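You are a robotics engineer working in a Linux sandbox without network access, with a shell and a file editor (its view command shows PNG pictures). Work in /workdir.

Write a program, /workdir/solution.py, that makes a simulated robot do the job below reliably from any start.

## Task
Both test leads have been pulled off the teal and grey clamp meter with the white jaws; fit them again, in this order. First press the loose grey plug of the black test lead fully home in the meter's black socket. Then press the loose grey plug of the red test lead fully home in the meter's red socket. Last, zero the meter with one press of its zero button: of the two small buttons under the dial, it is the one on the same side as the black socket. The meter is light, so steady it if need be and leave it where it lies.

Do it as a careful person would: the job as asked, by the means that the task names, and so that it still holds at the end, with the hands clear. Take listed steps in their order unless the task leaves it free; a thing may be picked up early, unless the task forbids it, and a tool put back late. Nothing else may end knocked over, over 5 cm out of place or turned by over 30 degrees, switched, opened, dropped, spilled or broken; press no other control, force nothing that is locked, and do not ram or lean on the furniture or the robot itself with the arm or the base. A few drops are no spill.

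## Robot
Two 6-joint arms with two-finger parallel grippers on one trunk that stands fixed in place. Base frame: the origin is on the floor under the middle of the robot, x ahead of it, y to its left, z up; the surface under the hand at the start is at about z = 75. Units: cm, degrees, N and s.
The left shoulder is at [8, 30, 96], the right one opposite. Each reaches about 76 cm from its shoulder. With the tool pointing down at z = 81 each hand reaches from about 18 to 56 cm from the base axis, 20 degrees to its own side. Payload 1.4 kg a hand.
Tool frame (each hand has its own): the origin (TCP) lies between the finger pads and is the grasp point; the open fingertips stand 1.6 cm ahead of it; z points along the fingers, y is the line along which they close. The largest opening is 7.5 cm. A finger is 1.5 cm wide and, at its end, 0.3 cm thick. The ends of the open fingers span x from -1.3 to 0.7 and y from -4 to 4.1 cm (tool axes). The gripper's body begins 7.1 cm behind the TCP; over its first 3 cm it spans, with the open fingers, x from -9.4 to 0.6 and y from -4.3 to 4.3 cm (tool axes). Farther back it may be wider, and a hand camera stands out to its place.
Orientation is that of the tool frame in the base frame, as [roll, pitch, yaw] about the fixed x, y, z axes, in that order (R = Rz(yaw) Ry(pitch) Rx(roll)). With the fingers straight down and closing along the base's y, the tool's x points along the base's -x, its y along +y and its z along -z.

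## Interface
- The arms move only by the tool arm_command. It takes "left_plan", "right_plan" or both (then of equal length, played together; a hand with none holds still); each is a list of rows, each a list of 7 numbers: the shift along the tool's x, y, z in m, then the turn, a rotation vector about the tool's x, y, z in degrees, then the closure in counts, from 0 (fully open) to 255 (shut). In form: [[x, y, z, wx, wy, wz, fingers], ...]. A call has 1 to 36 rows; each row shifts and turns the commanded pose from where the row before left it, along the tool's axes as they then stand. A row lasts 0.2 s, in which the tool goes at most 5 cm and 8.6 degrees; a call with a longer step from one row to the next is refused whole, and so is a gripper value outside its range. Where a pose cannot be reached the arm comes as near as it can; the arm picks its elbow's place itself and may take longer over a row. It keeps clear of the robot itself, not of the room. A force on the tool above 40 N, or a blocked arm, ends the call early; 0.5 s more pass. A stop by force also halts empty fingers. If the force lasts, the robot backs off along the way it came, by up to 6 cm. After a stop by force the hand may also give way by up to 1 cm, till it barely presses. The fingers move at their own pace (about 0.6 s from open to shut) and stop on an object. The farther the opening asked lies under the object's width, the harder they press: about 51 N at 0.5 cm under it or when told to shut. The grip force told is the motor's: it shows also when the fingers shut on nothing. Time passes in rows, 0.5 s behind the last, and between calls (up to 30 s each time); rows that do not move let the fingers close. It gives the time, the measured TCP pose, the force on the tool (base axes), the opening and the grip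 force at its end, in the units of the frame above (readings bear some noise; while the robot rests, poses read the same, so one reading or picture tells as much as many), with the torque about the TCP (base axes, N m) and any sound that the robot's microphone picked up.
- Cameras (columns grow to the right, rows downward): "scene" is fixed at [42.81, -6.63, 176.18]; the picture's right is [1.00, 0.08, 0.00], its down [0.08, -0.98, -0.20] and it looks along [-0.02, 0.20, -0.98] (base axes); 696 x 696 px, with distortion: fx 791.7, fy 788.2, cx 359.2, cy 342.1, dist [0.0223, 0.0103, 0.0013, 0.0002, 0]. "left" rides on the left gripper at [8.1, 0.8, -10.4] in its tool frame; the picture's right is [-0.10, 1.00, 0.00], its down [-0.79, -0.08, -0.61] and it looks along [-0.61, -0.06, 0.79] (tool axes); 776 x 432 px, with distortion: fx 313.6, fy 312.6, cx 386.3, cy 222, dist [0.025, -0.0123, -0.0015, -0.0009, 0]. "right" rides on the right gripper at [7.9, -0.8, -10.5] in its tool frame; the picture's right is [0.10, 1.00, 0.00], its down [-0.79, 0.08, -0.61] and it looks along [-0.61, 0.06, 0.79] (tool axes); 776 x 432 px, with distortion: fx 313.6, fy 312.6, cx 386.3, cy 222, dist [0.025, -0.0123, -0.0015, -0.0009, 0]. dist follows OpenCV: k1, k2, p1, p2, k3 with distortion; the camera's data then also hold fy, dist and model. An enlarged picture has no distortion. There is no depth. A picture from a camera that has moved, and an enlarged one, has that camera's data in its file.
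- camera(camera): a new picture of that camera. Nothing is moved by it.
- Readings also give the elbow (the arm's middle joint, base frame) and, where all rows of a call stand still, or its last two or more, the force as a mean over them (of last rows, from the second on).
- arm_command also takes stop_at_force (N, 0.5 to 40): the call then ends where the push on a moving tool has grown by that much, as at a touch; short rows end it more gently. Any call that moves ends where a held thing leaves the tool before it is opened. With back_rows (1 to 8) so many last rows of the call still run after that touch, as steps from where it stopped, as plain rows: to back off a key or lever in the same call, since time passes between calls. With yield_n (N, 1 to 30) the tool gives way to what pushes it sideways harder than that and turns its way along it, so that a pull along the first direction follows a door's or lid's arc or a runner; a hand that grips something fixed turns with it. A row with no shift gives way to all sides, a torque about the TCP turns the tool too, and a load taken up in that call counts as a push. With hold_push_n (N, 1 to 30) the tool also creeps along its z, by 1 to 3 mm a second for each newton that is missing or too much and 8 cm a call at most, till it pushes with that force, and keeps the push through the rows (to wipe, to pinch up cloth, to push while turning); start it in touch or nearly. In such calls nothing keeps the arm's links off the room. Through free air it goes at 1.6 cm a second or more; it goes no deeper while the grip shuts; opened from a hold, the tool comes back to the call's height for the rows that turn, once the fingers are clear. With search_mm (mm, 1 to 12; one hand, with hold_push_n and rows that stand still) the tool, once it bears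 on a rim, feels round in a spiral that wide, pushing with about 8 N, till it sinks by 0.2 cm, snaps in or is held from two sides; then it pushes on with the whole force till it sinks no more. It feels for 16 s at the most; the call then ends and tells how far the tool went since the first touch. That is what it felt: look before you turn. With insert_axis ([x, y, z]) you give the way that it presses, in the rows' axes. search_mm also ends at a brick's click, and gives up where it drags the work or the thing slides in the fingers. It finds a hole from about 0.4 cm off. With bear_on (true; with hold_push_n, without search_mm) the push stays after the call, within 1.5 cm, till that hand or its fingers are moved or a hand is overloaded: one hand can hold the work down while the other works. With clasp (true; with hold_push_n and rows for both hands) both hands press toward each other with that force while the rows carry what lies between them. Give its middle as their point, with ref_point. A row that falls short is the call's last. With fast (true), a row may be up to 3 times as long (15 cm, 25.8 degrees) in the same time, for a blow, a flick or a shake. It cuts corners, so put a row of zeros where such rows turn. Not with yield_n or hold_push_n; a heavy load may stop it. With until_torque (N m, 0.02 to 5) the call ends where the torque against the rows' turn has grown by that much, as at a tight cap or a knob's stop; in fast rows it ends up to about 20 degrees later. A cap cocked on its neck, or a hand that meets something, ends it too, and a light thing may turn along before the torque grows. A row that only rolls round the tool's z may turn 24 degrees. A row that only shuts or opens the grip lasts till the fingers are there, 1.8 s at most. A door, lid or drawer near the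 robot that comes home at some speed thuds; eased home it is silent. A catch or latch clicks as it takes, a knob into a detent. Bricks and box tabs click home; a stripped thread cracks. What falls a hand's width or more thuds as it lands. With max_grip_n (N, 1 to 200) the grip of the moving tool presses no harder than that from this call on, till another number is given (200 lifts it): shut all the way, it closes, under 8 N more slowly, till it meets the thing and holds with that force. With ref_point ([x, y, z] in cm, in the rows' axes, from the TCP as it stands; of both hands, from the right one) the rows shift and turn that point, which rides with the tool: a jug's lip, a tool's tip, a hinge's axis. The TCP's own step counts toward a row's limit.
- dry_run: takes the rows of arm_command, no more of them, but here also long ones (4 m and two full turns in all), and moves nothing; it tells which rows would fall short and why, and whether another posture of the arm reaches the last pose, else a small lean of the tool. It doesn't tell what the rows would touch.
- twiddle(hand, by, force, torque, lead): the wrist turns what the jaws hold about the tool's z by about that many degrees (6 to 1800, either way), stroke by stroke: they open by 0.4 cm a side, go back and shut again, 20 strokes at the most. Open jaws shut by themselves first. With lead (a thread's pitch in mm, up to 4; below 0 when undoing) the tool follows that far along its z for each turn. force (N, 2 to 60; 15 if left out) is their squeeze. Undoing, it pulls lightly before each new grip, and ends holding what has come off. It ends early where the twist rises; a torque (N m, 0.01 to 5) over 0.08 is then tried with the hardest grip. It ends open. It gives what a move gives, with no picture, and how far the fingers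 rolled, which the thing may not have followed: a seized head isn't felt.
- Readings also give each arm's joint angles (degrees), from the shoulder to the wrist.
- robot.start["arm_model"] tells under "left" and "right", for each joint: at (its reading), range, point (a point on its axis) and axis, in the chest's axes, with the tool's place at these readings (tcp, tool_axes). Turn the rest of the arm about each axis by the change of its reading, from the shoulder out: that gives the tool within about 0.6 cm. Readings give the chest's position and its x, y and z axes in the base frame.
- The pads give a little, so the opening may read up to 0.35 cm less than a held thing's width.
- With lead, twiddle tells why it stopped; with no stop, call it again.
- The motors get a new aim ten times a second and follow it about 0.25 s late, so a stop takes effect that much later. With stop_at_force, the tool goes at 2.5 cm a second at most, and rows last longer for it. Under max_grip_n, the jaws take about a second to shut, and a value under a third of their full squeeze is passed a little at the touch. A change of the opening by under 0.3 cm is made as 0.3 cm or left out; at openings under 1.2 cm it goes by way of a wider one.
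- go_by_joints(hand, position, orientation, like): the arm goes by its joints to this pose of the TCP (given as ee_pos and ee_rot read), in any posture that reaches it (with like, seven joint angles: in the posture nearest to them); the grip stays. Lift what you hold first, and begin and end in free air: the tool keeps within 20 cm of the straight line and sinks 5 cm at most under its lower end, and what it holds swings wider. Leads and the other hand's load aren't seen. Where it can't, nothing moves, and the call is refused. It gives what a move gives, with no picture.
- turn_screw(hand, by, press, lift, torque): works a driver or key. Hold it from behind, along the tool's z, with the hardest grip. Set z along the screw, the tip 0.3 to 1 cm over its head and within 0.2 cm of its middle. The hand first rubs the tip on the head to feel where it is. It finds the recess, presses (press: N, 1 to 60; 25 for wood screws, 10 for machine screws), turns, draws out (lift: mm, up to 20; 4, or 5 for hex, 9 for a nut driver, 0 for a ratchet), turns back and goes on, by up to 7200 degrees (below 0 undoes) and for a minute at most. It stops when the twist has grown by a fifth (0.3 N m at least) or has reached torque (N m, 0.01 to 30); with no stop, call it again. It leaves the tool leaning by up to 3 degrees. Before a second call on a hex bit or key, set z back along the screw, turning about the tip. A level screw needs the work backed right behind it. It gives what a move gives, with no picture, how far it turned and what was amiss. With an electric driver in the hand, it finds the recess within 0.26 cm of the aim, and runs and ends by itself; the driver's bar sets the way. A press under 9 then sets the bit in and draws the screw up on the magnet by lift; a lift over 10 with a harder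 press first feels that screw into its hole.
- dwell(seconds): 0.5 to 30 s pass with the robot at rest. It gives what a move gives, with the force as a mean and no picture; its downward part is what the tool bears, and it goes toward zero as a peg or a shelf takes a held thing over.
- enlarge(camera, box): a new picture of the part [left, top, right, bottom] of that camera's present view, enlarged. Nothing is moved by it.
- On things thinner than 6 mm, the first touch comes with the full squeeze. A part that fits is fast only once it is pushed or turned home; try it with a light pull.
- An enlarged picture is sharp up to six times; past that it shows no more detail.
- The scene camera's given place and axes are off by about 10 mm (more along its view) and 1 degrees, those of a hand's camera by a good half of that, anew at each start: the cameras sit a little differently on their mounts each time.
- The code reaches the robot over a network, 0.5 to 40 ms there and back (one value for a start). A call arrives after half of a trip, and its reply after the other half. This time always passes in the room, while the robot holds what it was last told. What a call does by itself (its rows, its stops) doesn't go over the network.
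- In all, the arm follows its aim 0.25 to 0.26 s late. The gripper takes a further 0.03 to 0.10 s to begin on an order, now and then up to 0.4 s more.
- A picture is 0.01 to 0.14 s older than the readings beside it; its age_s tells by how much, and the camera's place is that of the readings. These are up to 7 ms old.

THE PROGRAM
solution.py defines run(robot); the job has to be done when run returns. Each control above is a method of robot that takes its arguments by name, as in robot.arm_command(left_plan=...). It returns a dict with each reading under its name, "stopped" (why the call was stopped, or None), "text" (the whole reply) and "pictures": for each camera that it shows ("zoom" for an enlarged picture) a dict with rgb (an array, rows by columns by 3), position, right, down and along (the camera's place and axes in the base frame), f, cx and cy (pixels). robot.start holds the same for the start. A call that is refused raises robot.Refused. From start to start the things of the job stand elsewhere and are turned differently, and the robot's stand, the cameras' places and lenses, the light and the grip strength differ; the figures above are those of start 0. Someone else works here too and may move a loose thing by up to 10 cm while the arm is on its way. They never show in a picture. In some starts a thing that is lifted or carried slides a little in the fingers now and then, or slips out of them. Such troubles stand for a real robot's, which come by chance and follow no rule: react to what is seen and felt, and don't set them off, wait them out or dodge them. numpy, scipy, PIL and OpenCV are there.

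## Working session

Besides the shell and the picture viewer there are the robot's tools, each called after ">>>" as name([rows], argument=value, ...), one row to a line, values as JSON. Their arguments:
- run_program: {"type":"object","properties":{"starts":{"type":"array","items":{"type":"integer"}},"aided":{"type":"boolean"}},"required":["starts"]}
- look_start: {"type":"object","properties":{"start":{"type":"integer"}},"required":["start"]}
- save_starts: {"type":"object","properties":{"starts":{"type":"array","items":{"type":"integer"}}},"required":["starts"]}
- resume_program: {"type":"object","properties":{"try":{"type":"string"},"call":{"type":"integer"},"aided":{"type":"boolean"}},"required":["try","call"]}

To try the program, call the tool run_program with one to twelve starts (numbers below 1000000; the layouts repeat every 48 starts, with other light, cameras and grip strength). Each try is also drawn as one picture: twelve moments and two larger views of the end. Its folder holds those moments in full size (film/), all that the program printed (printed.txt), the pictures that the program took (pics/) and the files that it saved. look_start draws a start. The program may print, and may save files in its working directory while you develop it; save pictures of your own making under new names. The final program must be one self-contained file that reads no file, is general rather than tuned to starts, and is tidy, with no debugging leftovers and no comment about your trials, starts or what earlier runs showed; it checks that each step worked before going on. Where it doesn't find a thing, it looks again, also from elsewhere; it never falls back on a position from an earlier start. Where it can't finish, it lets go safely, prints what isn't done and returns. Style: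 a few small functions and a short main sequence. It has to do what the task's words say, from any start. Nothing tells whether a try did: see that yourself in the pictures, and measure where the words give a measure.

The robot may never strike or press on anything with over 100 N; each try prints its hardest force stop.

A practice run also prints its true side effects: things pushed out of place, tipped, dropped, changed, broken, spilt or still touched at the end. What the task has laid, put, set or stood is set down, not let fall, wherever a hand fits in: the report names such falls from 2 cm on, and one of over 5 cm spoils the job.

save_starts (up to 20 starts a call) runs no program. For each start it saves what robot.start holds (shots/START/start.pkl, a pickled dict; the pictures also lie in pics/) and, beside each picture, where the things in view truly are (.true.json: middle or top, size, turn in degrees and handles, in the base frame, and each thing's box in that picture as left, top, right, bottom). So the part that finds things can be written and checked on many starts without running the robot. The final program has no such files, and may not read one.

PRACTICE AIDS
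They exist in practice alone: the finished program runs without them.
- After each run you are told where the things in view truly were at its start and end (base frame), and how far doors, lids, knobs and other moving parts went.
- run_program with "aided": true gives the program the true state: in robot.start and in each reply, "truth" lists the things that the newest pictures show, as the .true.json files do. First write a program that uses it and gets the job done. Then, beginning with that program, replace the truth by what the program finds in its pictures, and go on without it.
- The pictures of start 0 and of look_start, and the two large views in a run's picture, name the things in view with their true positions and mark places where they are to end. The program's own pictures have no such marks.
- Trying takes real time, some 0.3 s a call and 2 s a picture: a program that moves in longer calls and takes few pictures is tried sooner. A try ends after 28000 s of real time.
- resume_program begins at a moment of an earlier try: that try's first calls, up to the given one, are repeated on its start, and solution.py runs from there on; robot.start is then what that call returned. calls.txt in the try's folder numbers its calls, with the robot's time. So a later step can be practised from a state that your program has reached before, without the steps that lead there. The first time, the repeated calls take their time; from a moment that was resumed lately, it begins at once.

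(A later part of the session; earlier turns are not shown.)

>>> run_program(starts=[5,11,15,17,18,19,20,22,24,25])

```text
start 5: the program ran to its end; ended at 412 s after 249 calls; force stops 0; side effects: none; picture: runs/022_start5/film.png
truly, at the start (base frame, cm): black meter plug middle [51.2, 16.4, 76.4], turned 159.0 degrees; clamp meter middle [70.1, 0.7, 76.8], turned -65.0 degrees; red meter plug middle [32.7, -2.7, 75.7], turned -162.0 degrees; meter zero button middle [63.8, -0.9, 78.5], slid to -0.0 (shut 0.0, open 0.1); needle post six middle [39.5, -35.5, 78.7], turned to 0.0 degrees (shut 0.0, open 25.0); probe needle four middle [42.2, -35.4, 78.9], slid to 0.0 (shut 0.0, open 1.2); needle post seven middle [38.1, -35.4, 78.7], turned to 0.0 degrees (shut 0.0, open 25.0); needle post five middle [40.9, -35.5, 78.7], turned to 0.0 degrees (shut 0.0, open 25.0); needle point three middle [44.6, -33.0, 78.8], turned to 0.2 degrees (shut 0.0, open -6.0); needle post four middle [42.4, -35.7, 78.7], turned to 0.0 degrees (shut 0.0, open 25.0); circuit board middle [43.6, -26.6, 78.6], turned 177.0 degrees; needle point two middle [45.9, -33.2, 78.8], turned to 0.2 degrees (shut 0.0, open -6.0); probe station middle [42.8, -30.5, 76.4], turned 176.0 degrees; needle post three middle [43.9, -35.8, 78.7], turned to 0.0 degrees (shut 0.0, open 25.0); board holder middle [43.6, -26.6, 77.9], turned 177.0 degrees; needle point one middle [46.9, -33.2, 78.8], turned to 0.2 degrees (shut 0.0, open -6.0)
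truly, at the end (base frame, cm): black meter plug middle [61.0, -0.9, 80.0], turned 48.0 degrees; clamp meter middle [70.0, 0.7, 76.8], turned -66.0 degrees; red meter plug middle [59.8, -5.1, 79.5], turned -122.0 degrees; meter zero button middle [63.7, -0.8, 78.4], slid to -0.0 (shut 0.0, open 0.1); probe needle seven middle [36.8, -39.1, 78.9], slid to 0.0 (shut 0.0, open 1.2); probe needle six middle [38.3, -39.5, 79.0], slid to 0.0 (shut 0.0, open 1.2); probe needle five middle [39.2, -39.4, 78.9], slid to 0.0 (shut 0.0, open 1.2); needle post seven middle [38.1, -35.4, 78.7], turned to 0.0 degrees (shut 0.0, open 25.0); red test lead middle [35.2, -52.5, 75.9]; needle post six middle [39.5, -35.5, 78.7], turned to 0.0 degrees (shut 0.0, open 25.0); probe needle three middle [42.0, -40.6, 79.0], slid to 0.0 (shut 0.0, open 0.4); test lead clip middle [43.6, -41.4, 79.7], turned 176.0 degrees; needle post five middle [40.9, -35.5, 78.7], turned to 0.0 degrees (shut 0.0, open 25.0); probe needle two middle [43.8, -40.6, 79.0], slid to 0.0 (shut 0.0, open 0.4); probe needle four middle [42.2, -35.4, 78.9], slid to 0.0 (shut 0.0, open 1.2); crocodile clip lever middle [41.7, -44.0, 75.7], turned to -0.0 degrees (shut 0.0, open 20.0)
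truly, parts that move: meter zero button slides from 0 (shut) to 1 (open) mm: -0 at the start, -0 to -0 on the way, -0 at the end; needle post six turns from 0 (shut) to 25 (open) degrees: 0 at the start, 0 to 0 on the way, 0 at the end; probe needle four slides from 0 (shut) to 12 (open) mm: 0 at the start, 0 to 0 on the way, 0 at the end; needle post seven turns from 0 (shut) to 25 (open) degrees: 0 at the start, 0 to 0 on the way, 0 at the end; needle post five turns from 0 (shut) to 25 (open) degrees: 0 at the start, 0 to 0 on the way, 0 at the end; needle point three turns from 0 (shut) to -6 (open) degrees: 0.2 at the start, 0.2 to 0.2 on the way, 0.2 at the end; needle post four turns from 0 (shut) to 25 (open) degrees: 0 at the start, 0 to 0 on the way, 0 at the end; needle point two turns from 0 (shut) to -6 (open) degrees: 0.2 at the start, 0.2 to 0.2 on the way, 0.2 at the end

start 11: the program ran to its end; ended at 263 s after 167 calls; force stops 0; side effects: none; picture: runs/022_start11/film.png
truly, at the start (base frame, cm): black meter plug middle [48.3, 21.1, 76.4], turned 5.0 degrees; clamp meter middle [67.3, -7.1, 76.8], turned -86.0 degrees; red meter plug middle [40.6, -1.1, 75.8], turned 169.0 degrees; meter zero button middle [60.8, -6.3, 78.3], slid to -0.0 (shut 0.0, open 0.1); circuit board middle [48.6, -31.6, 78.6], turned 177.0 degrees; board holder middle [48.6, -31.6, 77.9], turned 177.0 degrees; needle post seven middle [43.1, -40.4, 78.7], turned to 0.0 degrees (shut 0.0, open 25.0); needle post six middle [44.5, -40.5, 78.7], turned to 0.0 degrees (shut 0.0, open 25.0); probe station middle [47.8, -35.5, 76.4], turned 176.0 degrees; red test probe middle [43.1, -23.0, 75.6], turned -87.0 degrees; needle post five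 middle [45.9, -40.5, 78.7], turned to 0.0 degrees (shut 0.0, open 25.0); probe needle four middle [47.2, -40.4, 78.9], slid to 0.0 (shut 0.0, open 1.2); needle point three middle [49.6, -38.0, 78.8], turned to 0.2 degrees (shut 0.0, open -6.0); needle post four middle [47.4, -40.7, 78.7], turned to 0.0 degrees (shut 0.0, open 25.0); black test probe middle [46.0, -21.7, 75.6], turned -85.0 degrees; needle point two middle [50.9, -38.2, 78.8], turned to 0.2 degrees (shut 0.0, open -6.0)
truly, at the end (base frame, cm): black meter plug middle [57.5, -4.9, 79.7], turned 55.0 degrees; clamp meter middle [67.3, -6.9, 76.8], turned -86.0 degrees; red meter plug middle [56.8, -10.2, 79.5], turned -82.0 degrees; meter zero button middle [60.7, -6.1, 78.3], slid to -0.0 (shut 0.0, open 0.1); probe needle seven middle [41.8, -44.1, 78.9], slid to 0.0 (shut 0.0, open 1.2); probe needle six middle [43.3, -44.5, 79.0], slid to 0.0 (shut 0.0, open 1.2); needle post seven middle [43.1, -40.4, 78.7], turned to 0.0 degrees (shut 0.0, open 25.0); probe needle five middle [44.2, -44.4, 78.9], slid to 0.0 (shut 0.0, open 1.2); needle post six middle [44.5, -40.5, 78.7], turned to 0.0 degrees (shut 0.0, open 25.0); needle post five middle [45.9, -40.5, 78.7], turned to 0.0 degrees (shut 0.0, open 25.0); red test lead middle [40.2, -57.5, 75.9]; probe needle three middle [47.0, -45.6, 79.0], slid to 0.0 (shut 0.0, open 0.4); probe needle four middle [47.2, -40.4, 78.9], slid to 0.0 (shut 0.0, open 1.2); needle post four middle [47.4, -40.7, 78.7], turned to 0.0 degrees (shut 0.0, open 25.0); test lead clip middle [48.6, -46.4, 79.7], turned 176.0 degrees; probe needle two middle [48.8, -45.6, 79.0], slid to 0.0 (shut 0.0, open 0.4)
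truly, parts that move: meter zero button slides from 0 (shut) to 1 (open) mm: -0 at the start, -0 to 1 on the way, -0 at the end; needle post seven turns from 0 (shut) to 25 (open) degrees: 0 at the start, 0 to 0 on the way, 0 at the end; needle post six turns from 0 (shut) to 25 (open) degrees: 0 at the start, 0 to 0 on the way, 0 at the end; needle post five turns from 0 (shut) to 25 (open) degrees: 0 at the start, 0 to 0 on the way, 0 at the end; probe needle four slides from 0 (shut) to 12 (open) mm: 0 at the start, 0 to 0 on the way, 0 at the end; needle point three turns from 0 (shut) to -6 (open) degrees: 0.2 at the start, 0.2 to 0.2 on the way, 0.2 at the end; needle post four turns from 0 (shut) to 25 (open) degrees: 0 at the start, 0 to 0 on the way, 0 at the end; needle point two turns from 0 (shut) to -6 (open) degrees: 0.2 at the start, 0.2 to 0.2 on the way, 0.2 at the end

start 15: the program ran to its end; ended at 675 s after 296 calls; force stops 0; side effects: none; picture: runs/022_start15/film.png
truly, at the start (base frame, cm): black meter plug middle [43.5, 16.4, 76.4], turned -140.0 degrees; clamp meter middle [71.6, -6.6, 76.8], turned -91.0 degrees; red meter plug middle [47.4, 2.3, 75.8], turned -2.0 degrees; meter zero button middle [65.1, -5.3, 78.3], slid to -0.0 (shut 0.0, open 0.1); circuit board middle [48.6, -31.6, 78.6], turned 177.0 degrees; board holder middle [48.6, -31.6, 77.9], turned 177.0 degrees; needle post seven middle [43.1, -40.4, 78.7], turned to 0.0 degrees (shut 0.0, open 25.0); red test probe middle [43.1, -23.0, 75.6], turned -87.0 degrees; probe station middle [47.8, -35.5, 76.4], turned 176.0 degrees; needle post six middle [44.5, -40.5, 78.7], turned to 0.0 degrees (shut 0.0, open 25.0); needle post five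 middle [45.9, -40.5, 78.7], turned to 0.0 degrees (shut 0.0, open 25.0); probe needle four middle [47.2, -40.4, 78.9], slid to 0.0 (shut 0.0, open 1.2); black test probe middle [46.0, -21.7, 75.6], turned -85.0 degrees; needle post four middle [47.4, -40.7, 78.7], turned to 0.0 degrees (shut 0.0, open 25.0); blue hook-up wire middle [51.3, -23.4, 78.1]; red hook-up wire middle [51.8, -23.6, 78.3]
truly, at the end (base frame, cm): black meter plug middle [62.5, -4.3, 79.7], turned 23.0 degrees; clamp meter middle [71.5, -6.5, 76.8], turned -90.0 degrees; red meter plug middle [54.5, -8.1, 77.3], turned 76.0 degrees; meter zero button middle [65.0, -5.3, 78.3], slid to -0.0 (shut 0.0, open 0.1); probe needle seven middle [41.8, -44.1, 78.9], slid to 0.0 (shut 0.0, open 1.2); probe needle six middle [43.3, -44.5, 79.0], slid to 0.0 (shut 0.0, open 1.2); needle post seven middle [43.1, -40.4, 78.7], turned to 0.0 degrees (shut 0.0, open 25.0); probe needle five middle [44.2, -44.4, 78.9], slid to 0.0 (shut 0.0, open 1.2); needle post six middle [44.5, -40.5, 78.7], turned to 0.0 degrees (shut 0.0, open 25.0); needle post five middle [45.9, -40.5, 78.7], turned to 0.0 degrees (shut 0.0, open 25.0); probe needle three middle [47.0, -45.6, 79.0], slid to 0.0 (shut 0.0, open 0.4); red test lead middle [40.2, -57.5, 75.9]; probe needle four middle [47.2, -40.4, 78.9], slid to 0.0 (shut 0.0, open 1.2); needle post four middle [47.4, -40.7, 78.7], turned to 0.0 degrees (shut 0.0, open 25.0); test lead clip middle [48.6, -46.4, 79.7], turned 176.0 degrees; probe needle two middle [48.8, -45.6, 79.0], slid to 0.0 (shut 0.0, open 0.4)
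truly, parts that move: meter zero button slides from 0 (shut) to 1 (open) mm: -0 at the start, -0 to -0 on the way, -0 at the end; needle post seven turns from 0 (shut) to 25 (open) degrees: 0 at the start, 0 to 0 on the way, 0 at the end; needle post six turns from 0 (shut) to 25 (open) degrees: 0 at the start, 0 to 0 on the way, 0 at the end; needle post five turns from 0 (shut) to 25 (open) degrees: 0 at the start, 0 to 0 on the way, 0 at the end; probe needle four slides from 0 (shut) to 12 (open) mm: 0 at the start, 0 to 0 on the way, 0 at the end; needle post four turns from 0 (shut) to 25 (open) degrees: 0 at the start, 0 to 0 on the way, 0 at the end; probe needle seven slides from 0 (shut) to 12 (open) mm: 0 at the start, 0 to 0 on the way, 0 at the end; probe needle six slides from 0 (shut) to 12 (open) mm: 0 at the start, 0 to 0 on the way, 0 at the end

start 17: the program ran to its end; ended at 465 s after 253 calls; force stops 0; side effects: meter was pushed out of place; picture: runs/022_start17/film.png
truly, at the start (base frame, cm): black meter plug middle [30.6, -7.8, 76.4], turned -19.0 degrees; clamp meter middle [59.0, -9.5, 76.7], turned -108.0 degrees; red meter plug middle [40.6, -12.1, 75.6], turned 60.0 degrees; meter zero button middle [53.3, -6.5, 78.4], slid to -0.0 (shut 0.0, open 0.1); blue hook-up wire middle [46.3, -28.4, 78.1]; red hook-up wire middle [46.8, -28.6, 78.3]; circuit board middle [43.6, -36.6, 78.6], turned 177.0 degrees; black hook-up wire middle [47.0, -28.6, 78.0]; board holder middle [43.6, -36.6, 77.9], turned 177.0 degrees; red test probe middle [38.1, -28.0, 75.6], turned -87.0 degrees; orange hook-up wire middle [47.5, -28.8, 77.7]; black test probe middle [41.0, -26.7, 75.6], turned -85.0 degrees; teal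 hook-up wire middle [47.8, -28.9, 77.4]; probe station middle [42.8, -40.5, 76.4], turned 176.0 degrees; needle point three middle [44.6, -43.0, 78.8], turned to 0.2 degrees (shut 0.0, open -6.0); ribbon cable middle [52.2, -27.6, 77.0], turned to 0.2 degrees (shut 0.0, open 80.0)
truly, at the end (base frame, cm): black meter plug middle [47.0, -14.0, 79.7], turned 149.0 degrees; clamp meter middle [58.2, -12.2, 76.5], turned -73.0 degrees; red meter plug middle [49.2, -18.1, 79.0], turned -57.0 degrees; meter zero button middle [51.7, -13.1, 78.1], slid to -0.0 (shut 0.0, open 0.1); probe needle seven middle [36.8, -49.1, 78.9], slid to 0.0 (shut 0.0, open 1.2); needle post seven middle [38.1, -45.4, 78.7], turned to 0.0 degrees (shut 0.0, open 25.0); probe needle six middle [38.3, -49.5, 79.0], slid to 0.0 (shut 0.0, open 1.2); needle post six middle [39.5, -45.5, 78.7], turned to 0.0 degrees (shut 0.0, open 25.0); probe needle five middle [39.2, -49.4, 78.9], slid to 0.0 (shut 0.0, open 1.2); needle post five middle [40.9, -45.5, 78.7], turned to 0.0 degrees (shut 0.0, open 25.0); probe needle four middle [42.2, -45.4, 78.9], slid to 0.0 (shut 0.0, open 1.2); needle post four middle [42.4, -45.7, 78.7], turned to 0.0 degrees (shut 0.0, open 25.0); probe needle three middle [42.0, -50.6, 79.0], slid to 0.0 (shut 0.0, open 0.4); test lead clip middle [43.6, -51.4, 79.7], turned 176.0 degrees; needle post three middle [43.9, -45.8, 78.7], turned to 0.0 degrees (shut 0.0, open 25.0); probe needle two middle [43.8, -50.6, 79.0], slid to 0.0 (shut 0.0, open 0.4)
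truly, parts that move: meter zero button slides from 0 (shut) to 1 (open) mm: -0 at the start, -0 to 1 on the way, -0 at the end; needle point three turns from 0 (shut) to -6 (open) degrees: 0.2 at the start, 0.2 to 0.2 on the way, 0.2 at the end; ribbon cable turns from 0 (shut) to 80 (open) degrees: 0.2 at the start, -0.1 to 0.2 on the way, -0.1 at the end; probe needle seven slides from 0 (shut) to 12 (open) mm: 0 at the start, 0 to 0 on the way, 0 at the end; needle post seven turns from 0 (shut) to 25 (open) degrees: 0 at the start, 0 to 0 on the way, 0 at the end; probe needle six slides from 0 (shut) to 12 (open) mm: 0 at the start, 0 to 0 on the way, 0 at the end; probe needle five slides from 0 (shut) to 12 (open) mm: 0 at the start, 0 to 0 on the way, 0 at the end; needle post six turns from 0 (shut) to 25 (open) degrees: 0 at the start, 0 to 0 on the way, 0 at the end

start 18: the program ran to its end; ended at 270 s after 165 calls; force stops 0; side effects: none; picture: runs/022_start18/film.png
truly, at the start (base frame, cm): black meter plug middle [29.8, 5.2, 75.6], turned 136.0 degrees; clamp meter middle [45.1, 17.4, 76.5], turned 78.0 degrees; red meter plug middle [37.7, -13.1, 75.8], turned -136.0 degrees; meter zero button middle [51.2, 15.0, 78.1], slid to -0.0 (shut 0.0, open 0.1); circuit board middle [43.6, -31.6, 78.6], turned 177.0 degrees; board holder middle [43.6, -31.6, 77.9], turned 177.0 degrees; probe station middle [42.8, -35.5, 76.4], turned 176.0 degrees; needle point three middle [44.6, -38.0, 78.8], turned to 0.2 degrees (shut 0.0, open -6.0); red hook-up wire middle [46.8, -23.6, 78.3]; needle point two middle [45.9, -38.2, 78.8], turned to 0.2 degrees (shut 0.0, open -6.0); blue hook-up wire middle [46.3, -23.4, 78.1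]; probe needle four middle [42.2, -40.4, 78.9], slid to 0.0 (shut 0.0, open 1.2); needle post six middle [39.5, -40.5, 78.7], turned to 0.0 degrees (shut 0.0, open 25.0); needle post seven middle [38.1, -40.4, 78.7], turned to 0.0 degrees (shut 0.0, open 25.0); black hook-up wire middle [47.0, -23.6, 78.0]; needle post five middle [40.9, -40.5, 78.7], turned to 0.0 degrees (shut 0.0, open 25.0)
truly, at the end (base frame, cm): black meter plug middle [54.4, 13.0, 79.7], turned -121.0 degrees; clamp meter middle [45.0, 17.4, 76.5], turned 78.0 degrees; red meter plug middle [55.2, 18.3, 79.0], turned 112.0 degrees; meter zero button middle [51.1, 15.0, 78.1], slid to -0.0 (shut 0.0, open 0.1); probe needle seven middle [36.8, -44.1, 78.9], slid to 0.0 (shut 0.0, open 1.2); probe needle six middle [38.3, -44.5, 79.0], slid to 0.0 (shut 0.0, open 1.2); needle post seven middle [38.1, -40.4, 78.7], turned to 0.0 degrees (shut 0.0, open 25.0); probe needle five middle [39.2, -44.4, 78.9], slid to 0.0 (shut 0.0, open 1.2); needle post six middle [39.5, -40.5, 78.7], turned to 0.0 degrees (shut 0.0, open 25.0); needle post five middle [40.9, -40.5, 78.7], turned to 0.0 degrees (shut 0.0, open 25.0); probe needle three middle [42.0, -45.6, 79.0], slid to 0.0 (shut 0.0, open 0.4); probe needle four middle [42.2, -40.4, 78.9], slid to 0.0 (shut 0.0, open 1.2); needle post four middle [42.4, -40.7, 78.7], turned to 0.0 degrees (shut 0.0, open 25.0); test lead clip middle [43.6, -46.4, 79.7], turned 176.0 degrees; probe needle two middle [43.8, -45.6, 79.0], slid to 0.0 (shut 0.0, open 0.4); needle post three middle [43.9, -40.8, 78.7], turned to 0.0 degrees (shut 0.0, open 25.0)
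truly, parts that move: meter zero button slides from 0 (shut) to 1 (open) mm: -0 at the start, -0 to 1 on the way, -0 at the end; needle point three turns from 0 (shut) to -6 (open) degrees: 0.2 at the start, 0.2 to 0.2 on the way, 0.2 at the end; needle point two turns from 0 (shut) to -6 (open) degrees: 0.2 at the start, 0.2 to 0.2 on the way, 0.2 at the end; probe needle four slides from 0 (shut) to 12 (open) mm: 0 at the start, 0 to 0 on the way, 0 at the end; needle post six turns from 0 (shut) to 25 (open) degrees: 0 at the start, 0 to 0 on the way, 0 at the end; needle post seven turns from 0 (shut) to 25 (open) degrees: 0 at the start, 0 to 0 on the way, 0 at the end; needle post five turns from 0 (shut) to 25 (open) degrees: 0 at the start, 0 to 0 on the way, 0 at the end; ribbon cable turns from 0 (shut) to 80 (open) degrees: -0 at the start, -0 to -0 on the way, -0 at the end

start 19: the program ran to its end; ended at 674 s after 238 calls; force stops 0; side effects: none; picture: runs/022_start19/film.png
truly, at the start (base frame, cm): black meter plug middle [29.7, 5.1, 75.6], turned -158.0 degrees; clamp meter middle [60.0, 0.4, 76.5], turned -91.0 degrees; red meter plug middle [41.7, -10.9, 75.6], turned 80.0 degrees; meter zero button middle [53.6, 1.6, 78.1], slid to -0.0 (shut 0.0, open 0.1); circuit board middle [43.6, -31.6, 78.6], turned 177.0 degrees; board holder middle [43.6, -31.6, 77.9], turned 177.0 degrees; probe station middle [42.8, -35.5, 76.4], turned 176.0 degrees; needle point three middle [44.6, -38.0, 78.8], turned to 0.2 degrees (shut 0.0, open -6.0); red hook-up wire middle [46.8, -23.6, 78.3]; blue hook-up wire middle [46.3, -23.4, 78.1]; needle point two middle [45.9, -38.2, 78.8], turned to 0.2 degrees (shut 0.0,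 open -6.0); black hook-up wire middle [47.0, -23.6, 78.0]; probe needle four middle [42.2, -40.4, 78.9], slid to 0.0 (shut 0.0, open 1.2); needle post six middle [39.5, -40.5, 78.7], turned to 0.0 degrees (shut 0.0, open 25.0); needle post seven middle [38.1, -40.4, 78.7], turned to 0.0 degrees (shut 0.0, open 25.0); needle post five middle [40.9, -40.5, 78.7], turned to 0.0 degrees (shut 0.0, open 25.0)
truly, at the end (base frame, cm): black meter plug middle [46.4, 2.0, 79.7], turned -63.0 degrees; clamp meter middle [55.3, 1.7, 76.5], turned -91.0 degrees; red meter plug middle [45.3, 1.4, 80.2], turned 89.0 degrees; meter zero button middle [48.8, 2.9, 78.1], slid to -0.0 (shut 0.0, open 0.1); probe needle seven middle [36.8, -44.1, 78.9], slid to 0.0 (shut 0.0, open 1.2); probe needle six middle [38.3, -44.5, 79.0], slid to 0.0 (shut 0.0, open 1.2); needle post seven middle [38.1, -40.4, 78.7], turned to 0.0 degrees (shut 0.0, open 25.0); probe needle five middle [39.2, -44.4, 78.9], slid to 0.0 (shut 0.0, open 1.2); needle post six middle [39.5, -40.5, 78.7], turned to 0.0 degrees (shut 0.0, open 25.0); needle post five middle [40.9, -40.5, 78.7], turned to 0.0 degrees (shut 0.0, open 25.0); probe needle three middle [42.0, -45.6, 79.0], slid to 0.0 (shut 0.0, open 0.4); probe needle four middle [42.2, -40.4, 78.9], slid to 0.0 (shut 0.0, open 1.2); needle post four middle [42.4, -40.7, 78.7], turned to 0.0 degrees (shut 0.0, open 25.0); test lead clip middle [43.6, -46.4, 79.7], turned 176.0 degrees; probe needle two middle [43.8, -45.6, 79.0], slid to 0.0 (shut 0.0, open 0.4); red test lead middle [35.2, -57.5, 75.9]
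truly, parts that move: meter zero button slides from 0 (shut) to 1 (open) mm: -0 at the start, -0 to -0 on the way, -0 at the end; needle point three turns from 0 (shut) to -6 (open) degrees: 0.2 at the start, 0.2 to 0.2 on the way, 0.2 at the end; needle point two turns from 0 (shut) to -6 (open) degrees: 0.2 at the start, 0.2 to 0.2 on the way, 0.2 at the end; probe needle four slides from 0 (shut) to 12 (open) mm: 0 at the start, 0 to 0 on the way, 0 at the end; needle post six turns from 0 (shut) to 25 (open) degrees: 0 at the start, 0 to 0 on the way, 0 at the end; needle post seven turns from 0 (shut) to 25 (open) degrees: 0 at the start, 0 to 0 on the way, 0 at the end; needle post five turns from 0 (shut) to 25 (open) degrees: 0 at the start, 0 to 0 on the way, 0 at the end; ribbon cable turns from 0 (shut) to 80 (open) degrees: -0 at the start, -0 to -0 on the way, -0 at the end

start 20: the program ran to its end; ended at 271 s after 168 calls; force stops 0; side effects: none; picture: runs/022_start20/film.png
truly, at the start (base frame, cm): black meter plug middle [42.1, 2.8, 75.9], turned 59.0 degrees; clamp meter middle [70.5, -11.0, 76.5], turned -110.0 degrees; red meter plug middle [46.5, -5.4, 75.6], turned -18.0 degrees; meter zero button middle [64.9, -7.7, 78.1], slid to -0.0 (shut 0.0, open 0.1); red hook-up wire middle [46.8, -28.6, 78.3]; blue hook-up wire middle [46.3, -28.4, 78.0]; circuit board middle [43.6, -36.6, 78.6], turned 177.0 degrees; black hook-up wire middle [47.0, -28.6, 78.0]; board holder middle [43.6, -36.6, 77.9], turned 177.0 degrees; red test probe middle [38.1, -28.0, 75.6], turned -87.0 degrees; orange hook-up wire middle [47.5, -28.8, 77.7]; black test probe middle [41.0, -26.7, 75.6], turned -85.0 degrees; teal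 hook-up wire middle [47.8, -28.9, 77.4]; probe station middle [42.8, -40.5, 76.4], turned 176.0 degrees; needle point three middle [44.6, -43.0, 78.8], turned to 0.2 degrees (shut 0.0, open -6.0); ribbon cable middle [52.2, -27.6, 77.0], turned to 0.3 degrees (shut 0.0, open 80.0)
truly, at the end (base frame, cm): black meter plug middle [62.2, -5.4, 79.7], turned 33.0 degrees; clamp meter middle [70.4, -11.0, 76.5], turned -111.0 degrees; red meter plug middle [62.4, -9.1, 79.0], turned 12.0 degrees; meter zero button middle [64.7, -7.7, 78.1], slid to -0.0 (shut 0.0, open 0.1); probe needle seven middle [36.8, -49.1, 78.9], slid to 0.0 (shut 0.0, open 1.2); needle post seven middle [38.1, -45.4, 78.7], turned to 0.0 degrees (shut 0.0, open 25.0); probe needle six middle [38.3, -49.5, 79.0], slid to 0.0 (shut 0.0, open 1.2); needle post six middle [39.5, -45.5, 78.7], turned to 0.0 degrees (shut 0.0, open 25.0); probe needle five middle [39.2, -49.4, 78.9], slid to 0.0 (shut 0.0, open 1.2); needle post five middle [40.9, -45.5, 78.7], turned to 0.0 degrees (shut 0.0, open 25.0); probe needle four middle [42.2, -45.4, 78.9], slid to 0.0 (shut 0.0, open 1.2); needle post four middle [42.4, -45.7, 78.7], turned to 0.0 degrees (shut 0.0, open 25.0); probe needle three middle [42.0, -50.6, 79.0], slid to 0.0 (shut 0.0, open 0.4); test lead clip middle [43.6, -51.4, 79.7], turned 176.0 degrees; needle post three middle [43.9, -45.8, 78.7], turned to 0.0 degrees (shut 0.0, open 25.0); probe needle two middle [43.8, -50.6, 79.0], slid to 0.0 (shut 0.0, open 0.4)
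truly, parts that move: meter zero button slides from 0 (shut) to 1 (open) mm: -0 at the start, -0 to 0.6 on the way, -0 at the end; needle point three turns from 0 (shut) to -6 (open) degrees: 0.2 at the start, 0.2 to 0.2 on the way, 0.2 at the end; ribbon cable turns from 0 (shut) to 80 (open) degrees: 0.3 at the start, -0.1 to 0.3 on the way, -0.1 at the end; probe needle seven slides from 0 (shut) to 12 (open) mm: 0 at the start, 0 to 0 on the way, 0 at the end; needle post seven turns from 0 (shut) to 25 (open) degrees: 0 at the start, 0 to 0 on the way, 0 at the end; probe needle six slides from 0 (shut) to 12 (open) mm: 0 at the start, 0 to 0 on the way, 0 at the end; needle post six turns from 0 (shut) to 25 (open) degrees: 0 at the start, 0 to 0 on the way, 0 at the end; probe needle five slides from 0 (shut) to 12 (open) mm: 0 at the start, 0 to 0 on the way, 0 at the end

start 22: the program ran to its end; ended at 203 s after 130 calls; force stops 0; side effects: none; picture: runs/022_start22/film.png
truly, at the start (base frame, cm): black meter plug middle [28.8, 22.1, 76.3], turned 158.0 degrees; clamp meter middle [43.0, 15.6, 76.7], turned -21.0 degrees; red meter plug middle [43.6, -4.6, 75.6], turned 76.0 degrees; meter zero button middle [39.6, 10.0, 78.5], slid to -0.0 (shut 0.0, open 0.1); needle point three middle [39.6, -33.0, 78.8], turned to 0.2 degrees (shut 0.0, open -6.0); needle point two middle [40.9, -33.2, 78.8], turned to 0.2 degrees (shut 0.0, open -6.0); needle point one middle [41.9, -33.2, 78.8], turned to 0.2 degrees (shut 0.0, open -6.0); circuit board middle [38.6, -26.6, 78.6], turned 177.0 degrees; probe needle four middle [37.2, -35.4, 78.9], slid to 0.0 (shut 0.0, open 1.2); board holder middle [38.6, -26.6, 77.9],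 turned 177.0 degrees; needle post three middle [38.9, -35.8, 78.7], turned to 0.0 degrees (shut 0.0, open 25.0); needle post four middle [37.4, -35.7, 78.7], turned to 0.0 degrees (shut 0.0, open 25.0); probe station middle [37.8, -30.5, 76.4], turned 176.0 degrees; needle post two middle [40.4, -36.0, 78.7], turned to 0.1 degrees (shut 0.0, open 25.0); needle post five middle [35.9, -35.5, 78.7], turned to 0.0 degrees (shut 0.0, open 25.0); needle post one middle [41.8, -36.2, 78.7], turned to 0.0 degrees (shut 0.0, open 9.0)
truly, at the end (base frame, cm): black meter plug middle [37.0, 6.2, 80.0], turned 169.0 degrees; clamp meter middle [43.0, 15.2, 76.7], turned -22.0 degrees; red meter plug middle [42.1, 5.0, 79.4], turned 7.0 degrees; meter zero button middle [39.6, 9.7, 78.4], slid to -0.0 (shut 0.0, open 0.1); probe needle seven middle [31.8, -39.1, 78.9], slid to 0.0 (shut 0.0, open 1.2); probe needle six middle [33.3, -39.5, 79.0], slid to 0.0 (shut 0.0, open 1.2); probe needle five middle [34.2, -39.4, 78.9], slid to 0.0 (shut 0.0, open 1.2); red test lead middle [30.2, -52.5, 75.9]; probe needle three middle [37.0, -40.6, 79.0], slid to 0.0 (shut 0.0, open 0.4); needle post seven middle [33.1, -35.4, 78.7], turned to 0.0 degrees (shut 0.0, open 25.0); test lead clip middle [38.6, -41.4, 79.7], turned 176.0 degrees; needle post six middle [34.5, -35.5, 78.7], turned to 0.0 degrees (shut 0.0, open 25.0); probe needle two middle [38.8, -40.6, 79.0], slid to 0.0 (shut 0.0, open 0.4); needle post five middle [35.9, -35.5, 78.7], turned to 0.0 degrees (shut 0.0, open 25.0); crocodile clip lever middle [36.7, -44.0, 75.7], turned to -0.0 degrees (shut 0.0, open 20.0); probe needle four middle [37.2, -35.4, 78.9], slid to 0.0 (shut 0.0, open 1.2)
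truly, parts that move: meter zero button slides from 0 (shut) to 1 (open) mm: -0 at the start, -0 to 0.9 on the way, -0 at the end; needle point three turns from 0 (shut) to -6 (open) degrees: 0.2 at the start, 0.2 to 0.2 on the way, 0.2 at the end; needle point two turns from 0 (shut) to -6 (open) degrees: 0.2 at the start, 0.2 to 0.2 on the way, 0.2 at the end; needle point one turns from 0 (shut) to -6 (open) degrees: 0.2 at the start, 0.2 to 0.2 on the way, 0.2 at the end; probe needle four slides from 0 (shut) to 12 (open) mm: 0 at the start, 0 to 0 on the way, 0 at the end; needle post three turns from 0 (shut) to 25 (open) degrees: 0 at the start, 0 to 0 on the way, 0 at the end; needle post four turns from 0 (shut) to 25 (open) degrees: 0 at the start, 0 to 0 on the way, 0 at the end; needle post two turns from 0 (shut) to 25 (open) degrees: 0.1 at the start, 0.1 to 0.1 on the way, 0.1 at the end

start 24: the program ran to its end; ended at 196 s after 121 calls; force stops 0; side effects: none; picture: runs/022_start24/film.png
truly, at the start (base frame, cm): black meter plug middle [25.5, 3.4, 76.4], turned 9.0 degrees; clamp meter middle [47.1, 24.6, 76.5], turned 7.0 degrees; red meter plug middle [37.0, -14.7, 75.7], turned 39.0 degrees; meter zero button middle [46.9, 18.0, 78.1], slid to -0.0 (shut 0.0, open 0.1); circuit board middle [38.6, -31.6, 78.6], turned 177.0 degrees; board holder middle [38.6, -31.6, 77.9], turned 177.0 degrees; needle point three middle [39.6, -38.0, 78.8], turned to 0.2 degrees (shut 0.0, open -6.0); red hook-up wire middle [41.8, -23.6, 78.3]; needle point two middle [40.9, -38.2, 78.8], turned to 0.2 degrees (shut 0.0, open -6.0); black hook-up wire middle [42.0, -23.6, 78.0]; blue hook-up wire middle [41.3, -23.4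, 78.1]; needle point one middle [41.9, -38.2, 78.8], turned to 0.2 degrees (shut 0.0, open -6.0); probe station middle [37.8, -35.5, 76.4], turned 176.0 degrees; orange hook-up wire middle [42.5, -23.8, 77.7]; clamp jaw trigger middle [43.6, 27.1, 76.5], turned to -0.0 degrees (shut 0.0, open 18.0); teal hook-up wire middle [42.8, -23.9, 77.4]
truly, at the end (base frame, cm): black meter plug middle [46.7, 13.3, 79.7], turned -139.0 degrees; clamp meter middle [47.1, 24.5, 76.5], turned 7.0 degrees; red meter plug middle [49.8, 13.0, 79.0], turned -52.0 degrees; meter zero button middle [46.8, 18.0, 78.1], slid to -0.0 (shut 0.0, open 0.1); probe needle seven middle [31.8, -44.1, 78.9], slid to 0.0 (shut 0.0, open 1.2); probe needle six middle [33.3, -44.5, 79.0], slid to 0.0 (shut 0.0, open 1.2); probe needle five middle [34.2, -44.4, 78.9], slid to 0.0 (shut 0.0, open 1.2); needle post seven middle [33.1, -40.4, 78.7], turned to 0.0 degrees (shut 0.0, open 25.0); needle post six middle [34.5, -40.5, 78.7], turned to 0.0 degrees (shut 0.0, open 25.0); probe needle three middle [37.0, -45.6, 79.0], slid to 0.0 (shut 0.0, open 0.4); needle post five middle [35.9, -40.5, 78.7], turned to 0.0 degrees (shut 0.0, open 25.0); test lead clip middle [38.6, -46.4, 79.7], turned 176.0 degrees; probe needle four middle [37.2, -40.4, 78.9], slid to 0.0 (shut 0.0, open 1.2); needle post four middle [37.4, -40.7, 78.7], turned to 0.0 degrees (shut 0.0, open 25.0); probe needle two middle [38.8, -45.6, 79.0], slid to 0.0 (shut 0.0, open 0.4); needle post three middle [38.9, -40.8, 78.7], turned to 0.0 degrees (shut 0.0, open 25.0)
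truly, parts that move: meter zero button slides from 0 (shut) to 1 (open) mm: -0 at the start, -0 to 1 on the way, -0 at the end; needle point three turns from 0 (shut) to -6 (open) degrees: 0.2 at the start, 0.2 to 0.2 on the way, 0.2 at the end; needle point two turns from 0 (shut) to -6 (open) degrees: 0.2 at the start, 0.2 to 0.2 on the way, 0.2 at the end; needle point one turns from 0 (shut) to -6 (open) degrees: 0.2 at the start, 0.2 to 0.2 on the way, 0.2 at the end; clamp jaw trigger turns from 0 (shut) to 18 (open) degrees: -0 at the start, -0 to -0 on the way, -0 at the end; ribbon cable turns from 0 (shut) to 80 (open) degrees: -0 at the start, -0 to -0 on the way, -0 at the end; ribbon cable turns from 0 (shut) to 80 (open) degrees: -0.1 at the start, -0.1 to -0.1 on the way, -0.1 at the end; probe needle six slides from 0 (shut) to 12 (open) mm: 0 at the start, 0 to 0 on the way, 0 at the end

start 25: the program ran to its end; ended at 457 s after 224 calls; force stops 0; side effects: none; picture: runs/022_start25/film.png
truly, at the start (base frame, cm): black meter plug middle [45.2, 1.8, 76.2], turned 26.0 degrees; clamp meter middle [54.6, -4.0, 76.5], turned -90.0 degrees; red meter plug middle [39.4, -14.9, 75.7], turned 23.0 degrees; meter zero button middle [48.2, -2.9, 78.1], slid to -0.0 (shut 0.0, open 0.1); red hook-up wire middle [41.8, -28.6, 78.2]; blue hook-up wire middle [41.4, -28.4, 77.9]; black hook-up wire middle [42.0, -28.7, 78.0]; orange hook-up wire middle [42.5, -28.8, 77.7]; teal hook-up wire middle [42.8, -28.9, 77.4]; circuit board middle [38.6, -36.6, 78.6], turned 177.0 degrees; board holder middle [38.6, -36.6, 77.9], turned 177.0 degrees; ribbon cable middle [47.2, -27.6, 77.0], turned to 0.2 degrees (shut 0.0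, open 80.0); black test probe middle [36.0, -26.7, 75.6], turned -85.0 degrees; ribbon cable middle [46.4, -25.4, 76.6], turned to -0.0 degrees (shut 0.0, open 80.0); red test probe middle [33.1, -28.0, 75.6], turned -87.0 degrees; ribbon cable middle [49.7, -29.2, 77.1], turned to -0.1 degrees (shut 0.0, open 80.0)
truly, at the end (base frame, cm): black meter plug middle [44.7, -1.7, 79.7], turned 65.0 degrees; clamp meter middle [54.6, -4.0, 76.5], turned -90.0 degrees; red meter plug middle [45.3, -7.0, 79.0], turned -44.0 degrees; meter zero button middle [48.2, -2.9, 78.1], slid to -0.0 (shut 0.0, open 0.1); probe needle seven middle [31.8, -49.1, 78.9], slid to 0.0 (shut 0.0, open 1.2); needle post seven middle [33.1, -45.4, 78.7], turned to 0.0 degrees (shut 0.0, open 25.0); probe needle six middle [33.3, -49.5, 79.0], slid to 0.0 (shut 0.0, open 1.2); needle post six middle [34.5, -45.5, 78.7], turned to 0.0 degrees (shut 0.0, open 25.0); probe needle five middle [34.2, -49.4, 78.9], slid to 0.0 (shut 0.0, open 1.2); needle post five middle [35.9, -45.5, 78.7], turned to 0.0 degrees (shut 0.0, open 25.0); probe needle four middle [37.2, -45.4, 78.9], slid to 0.0 (shut 0.0, open 1.2); needle post four middle [37.4, -45.7, 78.7], turned to 0.0 degrees (shut 0.0, open 25.0); probe needle three middle [37.0, -50.6, 79.0], slid to 0.0 (shut 0.0, open 0.4); needle post three middle [38.9, -45.8, 78.7], turned to 0.0 degrees (shut 0.0, open 25.0); test lead clip middle [38.6, -51.4, 79.7], turned 176.0 degrees; needle point three middle [39.6, -43.0, 78.8], turned to 0.2 degrees (shut 0.0, open -6.0)
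truly, parts that move: meter zero button slides from 0 (shut) to 1 (open) mm: -0 at the start, -0 to 0.7 on the way, -0 at the end; ribbon cable turns from 0 (shut) to 80 (open) degrees: 0.2 at the start, 0.1 to 0.2 on the way, 0.1 at the end; ribbon cable turns from 0 (shut) to 80 (open) degrees: -0 at the start, -0 to -0 on the way, -0 at the end; ribbon cable turns from 0 (shut) to 80 (open) degrees: -0.1 at the start, -0.1 to -0.1 on the way, -0.1 at the end; ribbon cable turns from 0 (shut) to 80 (open) degrees: -0.1 at the start, -0.1 to -0 on the way, -0.1 at the end; probe needle seven slides from 0 (shut) to 12 (open) mm: 0 at the start, 0 to 0 on the way, 0 at the end; needle post seven turns from 0 (shut) to 25 (open) degrees: 0 at the start, 0 to 0 on the way, 0 at the end; probe needle six slides from 0 (shut) to 12 (open) mm: 0 at the start, 0 to 0 on the way, 0 at the end
```

```bash
cd /workdir; cat > dev/s.sh <<'EOF'
# summary of a run's log
for d in "$@"; do echo "== $d"; grep -E '^ *[0-9]+ +[0-9.]+ [A-Z]|  text|File|Error' runs/$d/log.txt | grep -v -E 'MOUNT|text stops so far|text stopped in|HEARD snap|REHEARSE True|DONE|BEGIN zero|TAP' | sed -E 's/  */ /g; s/z\[[^]]*\] (h-?[0-9]+ )(\[.*)?/\1/; s/anchor \[[^]]*\] //; s/free inf //; s/lacks -inf //; s/spots [0-9]+//; s/Starting this step again/AGAIN/; s/^ ?([0-9]+) [0-9.]+ /\1 /' | awk '{if($2=="PRESS"||$2=="TAKEN"||$2=="INSERT"||$2=="HEARD"||$2=="CARRY"||$2=="END"||$2=="BEGIN"){printf " | %s",$0}else printf "\n%s",$0}END{print ""}' | cut -c1-${W:-260} | head -${N:-40}; done
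EOF
sh dev/s.sh 022_start5 022_start11 022_start15 022_start17 022_start18 022_start19
```

```text
== 022_start5

13 SURVEY [61.98 -4.62 78.1 ] h24 
22 PLUG black [53.4 15.03 75.03] h-176 ease -26 
24 GRASP left seat [52.59 16.54 75.39] h-177 cost 7.1 flip 1 h3 t45 r4 right 0 | 32 TAKEN 1.01 | 39 CARRY yaw 126 h-13 t41 r-3
62 PRINT AGAIN: the plug has turned in the fingers. | 62 BEGIN lay_down
75 SURVEY [61.95 -4.59 78.1 ] h24 
84 PLUG black [54.69 -1.18 75.05] h135 ease 21 
92 GRASP left seat [54.3 -0.01 75.26] h134 cost 15.5 flip 1 h-45 t48 r5 right 0 | 98 TAKEN 1.01
100 PRINT AGAIN: the plug has turned in the fingers. | 100 BEGIN lay_down
111 SURVEY [61.95 -4.59 78.1 ] h24 
120 PLUG black [48. -4.91 75.03] h105 ease 52 
122 GRASP right seat [47.03 -3.02 75.26] h102 cost 16.0 flip 0 h102 t41 r1 right 0 | 131 TAKEN 1.01 | 138 CARRY yaw 48 h64 t40 r-2 | 170 PRESS 16 | 176 INSERT True
178 SURVEY [61.94 -4.48 78.1 ] h24 
187 PLUG red [35.43 -4.3 75.04] h170 ease 41 
189 GRASP right seat [34.19 -1.2 75.36] h167 cost 21.2 flip 1 h-13 t38 r1 right 0 | 197 TAKEN 0.97 | 204 CARRY yaw -174 h30 t34 r-5 | 223 PRESS 16 | 228 INSERT True
230 SURVEY [61.85 -4.45 78.1 ] h23 
230 PRINT AGAIN: the zero button is out of reach.
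232 SURVEY [61.85 -4.45 78.1 ] h23 
232 PRINT AGAIN: the zero button is out of reach.
234 SURVEY [61.85 -4.45 78.1 ] h23 
234 PRINT AGAIN: the zero button is out of reach.
236 SURVEY [61.85 -4.45 78.1 ] h23 
236 PRINT AGAIN: the zero button is out of reach.
238 SURVEY [61.85 -4.45 78.1 ] h23 
238 PRINT AGAIN: the zero button is out of reach.
240 SURVEY [61.85 -4.45 78.1 ] h23 
240 PRINT AGAIN: the zero button is out of reach.
242 SURVEY [61.85 -4.45 78.1 ] h23 
242 PRINT AGAIN: the zero button is out of reach.
244 SURVEY [61.85 -4.45 78.1 ] h23 
244 PRINT AGAIN: the zero button is out of reach.
246 SURVEY [61.85 -4.45 78.1 ] h23 
246 PRINT AGAIN: the zero button is out of reach.
248 SURVEY [61.85 -4.45 78.1 ] h23 
248 PRINT AGAIN: the zero button is out of reach.
249 PRINT Not done: zero the meter. | 249 END
== 022_start11

13 SURVEY [57.63 -5.8 78.1 ] h3 
22 PLUG black [47.62 22.07 75. ] h30 ease 36 
24 GRASP right seat [47.31 20.14 74.79] h30 cost 7.7 flip 0 h30 t43 r1 right 0 | 31 TAKEN 0.99 | 38 CARRY yaw 78 h86 t39 r0 | 55 PRESS 16 | 61 INSERT True
63 SURVEY [57.7 -5.9 78.1] h4 
72 PLUG red [42.53 -0.36 75.02] h141 ease 69 
74 GRASP right seat [41.96 -2.53 74.88] h140 cost 4.1 flip 1 h-39 t32 r-1 right 0 | 80 TAKEN 0.99 | 87 CARRY yaw -114 h77 t27 r-1 | 117 PRESS 16 | 137 PRESS 16 | 143 INSERT True
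145 SURVEY [57.57 -5.6 78.1 ] h3  | 162 HEARD click
167 SURVEY [57.58 -5.58 78.1 ] h3  | 167 END
== 022_start15

13 SURVEY [61.41 -6.48 78.1 ] h-2 
22 PLUG black [44.31 17.75 75.01] h-116 ease -73 
24 GRASP right seat [44.18 17.47 74.99] h-115 cost 6.5 flip 1 h65 t35 r-0 right 0 | 37 TAKEN 0.98
44 PRINT AGAIN: the socket is out of reach with this grasp. | 44 BEGIN lay_down
57 SURVEY [61.42 -6.48 78.1 ] h-2 
66 PLUG black [53.74 -3.72 75.41] h147 ease 16 
68 GRASP left hand over [53.78 -4.95 76.89] h147 cost 34.8 flip 1 h-33 t44 r-0 right 0 | 74 TAKEN 0.53 | 77 BEGIN hand_over | 88 TAKEN 0.98
96 PRINT AGAIN: the socket is out of reach with this grasp. | 96 BEGIN lay_down
109 SURVEY [61.42 -6.48 78.1 ] h-2 
119 PLUG black [ 51.1 -10.91 75.05] h62 ease 19 
121 GRASP right seat [ 51.48 -11.2 74.44] h63 cost 9.8 flip 0 h63 t42 r-7 right 0 | 129 TAKEN 0.98 | 136 CARRY yaw 48 h57 t37 r-4 | 149 PRESS 16 | 154 INSERT True
156 SURVEY [61.35 -6.37 78.1 ] h-2 
165 PLUG red [45.73 3.41 75.01] h-27 ease 87 
167 GRASP right seat [45.71 3.09 75.23] h-25 cost 21.5 flip 0 h-25 t39 r-2 right 0 | 176 TAKEN 0.98 | 186 CARRY yaw 60 h61 t36 r-4
199 PRINT AGAIN: the plug has turned in the fingers. | 199 BEGIN lay_down
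212 SURVEY [61.31 -6.49 78.1 ] h-1 
276 PRINT AGAIN: the red plug is not to be seen.
277 SURVEY [61.31 -6.5 78.1 ] h-1 
296 LATE
== 022_start17

13 SURVEY [50.04 -4.61 78.1 ] h-18 
23 PLUG black [29.65 -6.01 75.02] h6 ease -134 
25 GRASP right seat [28.51 -8.07 75.33] h3 cost 8.7 flip 0 h3 t-6 r1 right 0 | 38 TAKEN 1.14
40 PRINT AGAIN: the plug has turned in the fingers. | 40 BEGIN lay_down
51 SURVEY [50.29 -4.73 78.1 ] h-18 
60 PLUG black [32.92 0.05 75.02] h-11 ease -116 
62 GRASP right seat [32. -2.03 75.38] h-13 cost 15.9 flip 0 h-13 t-3 r-0 right 0 | 71 TAKEN 0.99 | 78 CARRY yaw 156 h137 t5 r1 | 88 PRESS 16 | 93 INSERT True
102 SURVEY [ 49.98 -13.98 78.1 ] h19 
111 PLUG red [ 40.39 -19.16 75.06] h25 free 4 ease -181 lacks 10 
113 GRASP left lay down [ 39.4 -21.72 75.84] h26 cost 58.3 flip 0 h31 t25 r-30 right 0 | 121 TAKEN 0.55 | 123 BEGIN draw_lead
132 STOPPED stopped in row 8 (left hand): the held thing left the tool; the commanded pose is now the measured one
132 PRINT AGAIN: the left arm has stopped in row 8 (left hand): the held thing left the tool; the commanded pose is now the measured one.
140 SURVEY [ 49.7 -13.6 78.1] h18 
149 PLUG red [ 38.57 -18.31 75.01] h23 free 6 ease 162 lacks 9 
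151 GRASP left lay down [ 37.84 -20.53 76. ] h24 cost 50.2 flip 1 h-155 t3 r20 right 0 | 157 TAKEN 0.53 | 159 BEGIN draw_lead
160 REHEARSE False left hand would fall short: row 18 (row 18: the arm would meet the other arm; short by 0.5 cm and 0.0 degrees; another posture of the arm reaches the last pose)
174 PRINT AGAIN: the plug has to be put down and taken anew. | 174 BEGIN lay_down
184 SURVEY [ 49.31 -13.3 78.1 ] h17 
193 PLUG red [ 33.34 -14.75 75.01] h45 ease 149 
195 GRASP right seat [ 32.17 -16.97 75.23] h43 cost 4.8 flip 0 h43 t4 r2 right 0 | 203 TAKEN 0.97 | 210 CARRY yaw -102 h-84 t5 r0 | 223 PRESS 16 | 226 PRESS 21 | 231 INSERT True
233 SURVEY [ 48.95 -13.33 78.1 ] h17  | 248 HEARD click
253 SURVEY [ 48.95 -13.33 78.1 ] h17  | 253 END
== 022_start18

13 SURVEY [52.32 14.04 78.1 ] h167 
22 PLUG black [28.66 2.89 75.24] h165 ease 30 
24 GRASP right lay down [30.43 5. 75.85] h162 cost 50.2 flip 0 h158 t13 r6 right 20 | 30 TAKEN 0.99
33 PRINT AGAIN: the plug has to be put down and taken anew. | 33 BEGIN lay_down
44 SURVEY [52.31 14.05 78.1 ] h167 
54 PLUG black [29.89 2.76 75.18] h-178 ease 53 
56 GRASP left seat [32.41 3.79 75.63] h-177 cost 15.2 flip 0 h-167 t-12 r-16 right 28 | 60 TAKEN 0.99 | 67 CARRY yaw 96 h-80 t23 r-1 | 89 PRESS 16 | 94 INSERT True
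96 SURVEY [52.31 14.06 78.1 ] h167 
105 PLUG red [ 36.6 -13.94 75. ] h-165 ease 27 
107 GRASP left seat [ 38.9 -13.03 75.42] h-164 cost 9.6 flip 1 h16 t34 r-1 right 0 | 113 TAKEN 0.96 | 120 CARRY yaw -84 h-93 t35 r-2 | 137 PRESS 16 | 143 INSERT True
145 SURVEY [52.29 14.08 78.1 ] h167  | 161 HEARD click
165 SURVEY [52.29 14.08 78.1 ] h167  | 165 END
== 022_start19

13 SURVEY [48.78 -0.13 78.1 ] h-1 
22 PLUG black [30.42 4.99 75.27] h-130 ease -8 
24 GRASP left seat [31.61 6.19 75.45] h-130 cost 28.0 flip 0 h-139 t2 r13 right 20 | 30 TAKEN 0.98 | 37 CARRY yaw -36 h-34 t33 r-1 | 50 PRESS 16 | 55 INSERT True
57 SURVEY [48.69 -0.13 78.1 ] h-1 
66 PLUG red [ 39.78 -13.27 75.16] h53 ease 155 
68 GRASP right seat [ 40.45 -11.96 75.97] h52 cost 32.7 flip 0 h53 t32 r-5 right 20 | 74 TAKEN 0.98 | 81 CARRY yaw 60 h58 t37 r0
98 PRINT AGAIN: something is in the hand's way. | 98 BEGIN lay_down
109 SURVEY [44.09 1.18 78.1 ] h-1 
173 PRINT AGAIN: the red plug is not to be seen.
174 SURVEY [44.09 1.18 78.1 ] h-1 
238 PRINT AGAIN: the red plug is not to be seen.
238 LATE
```

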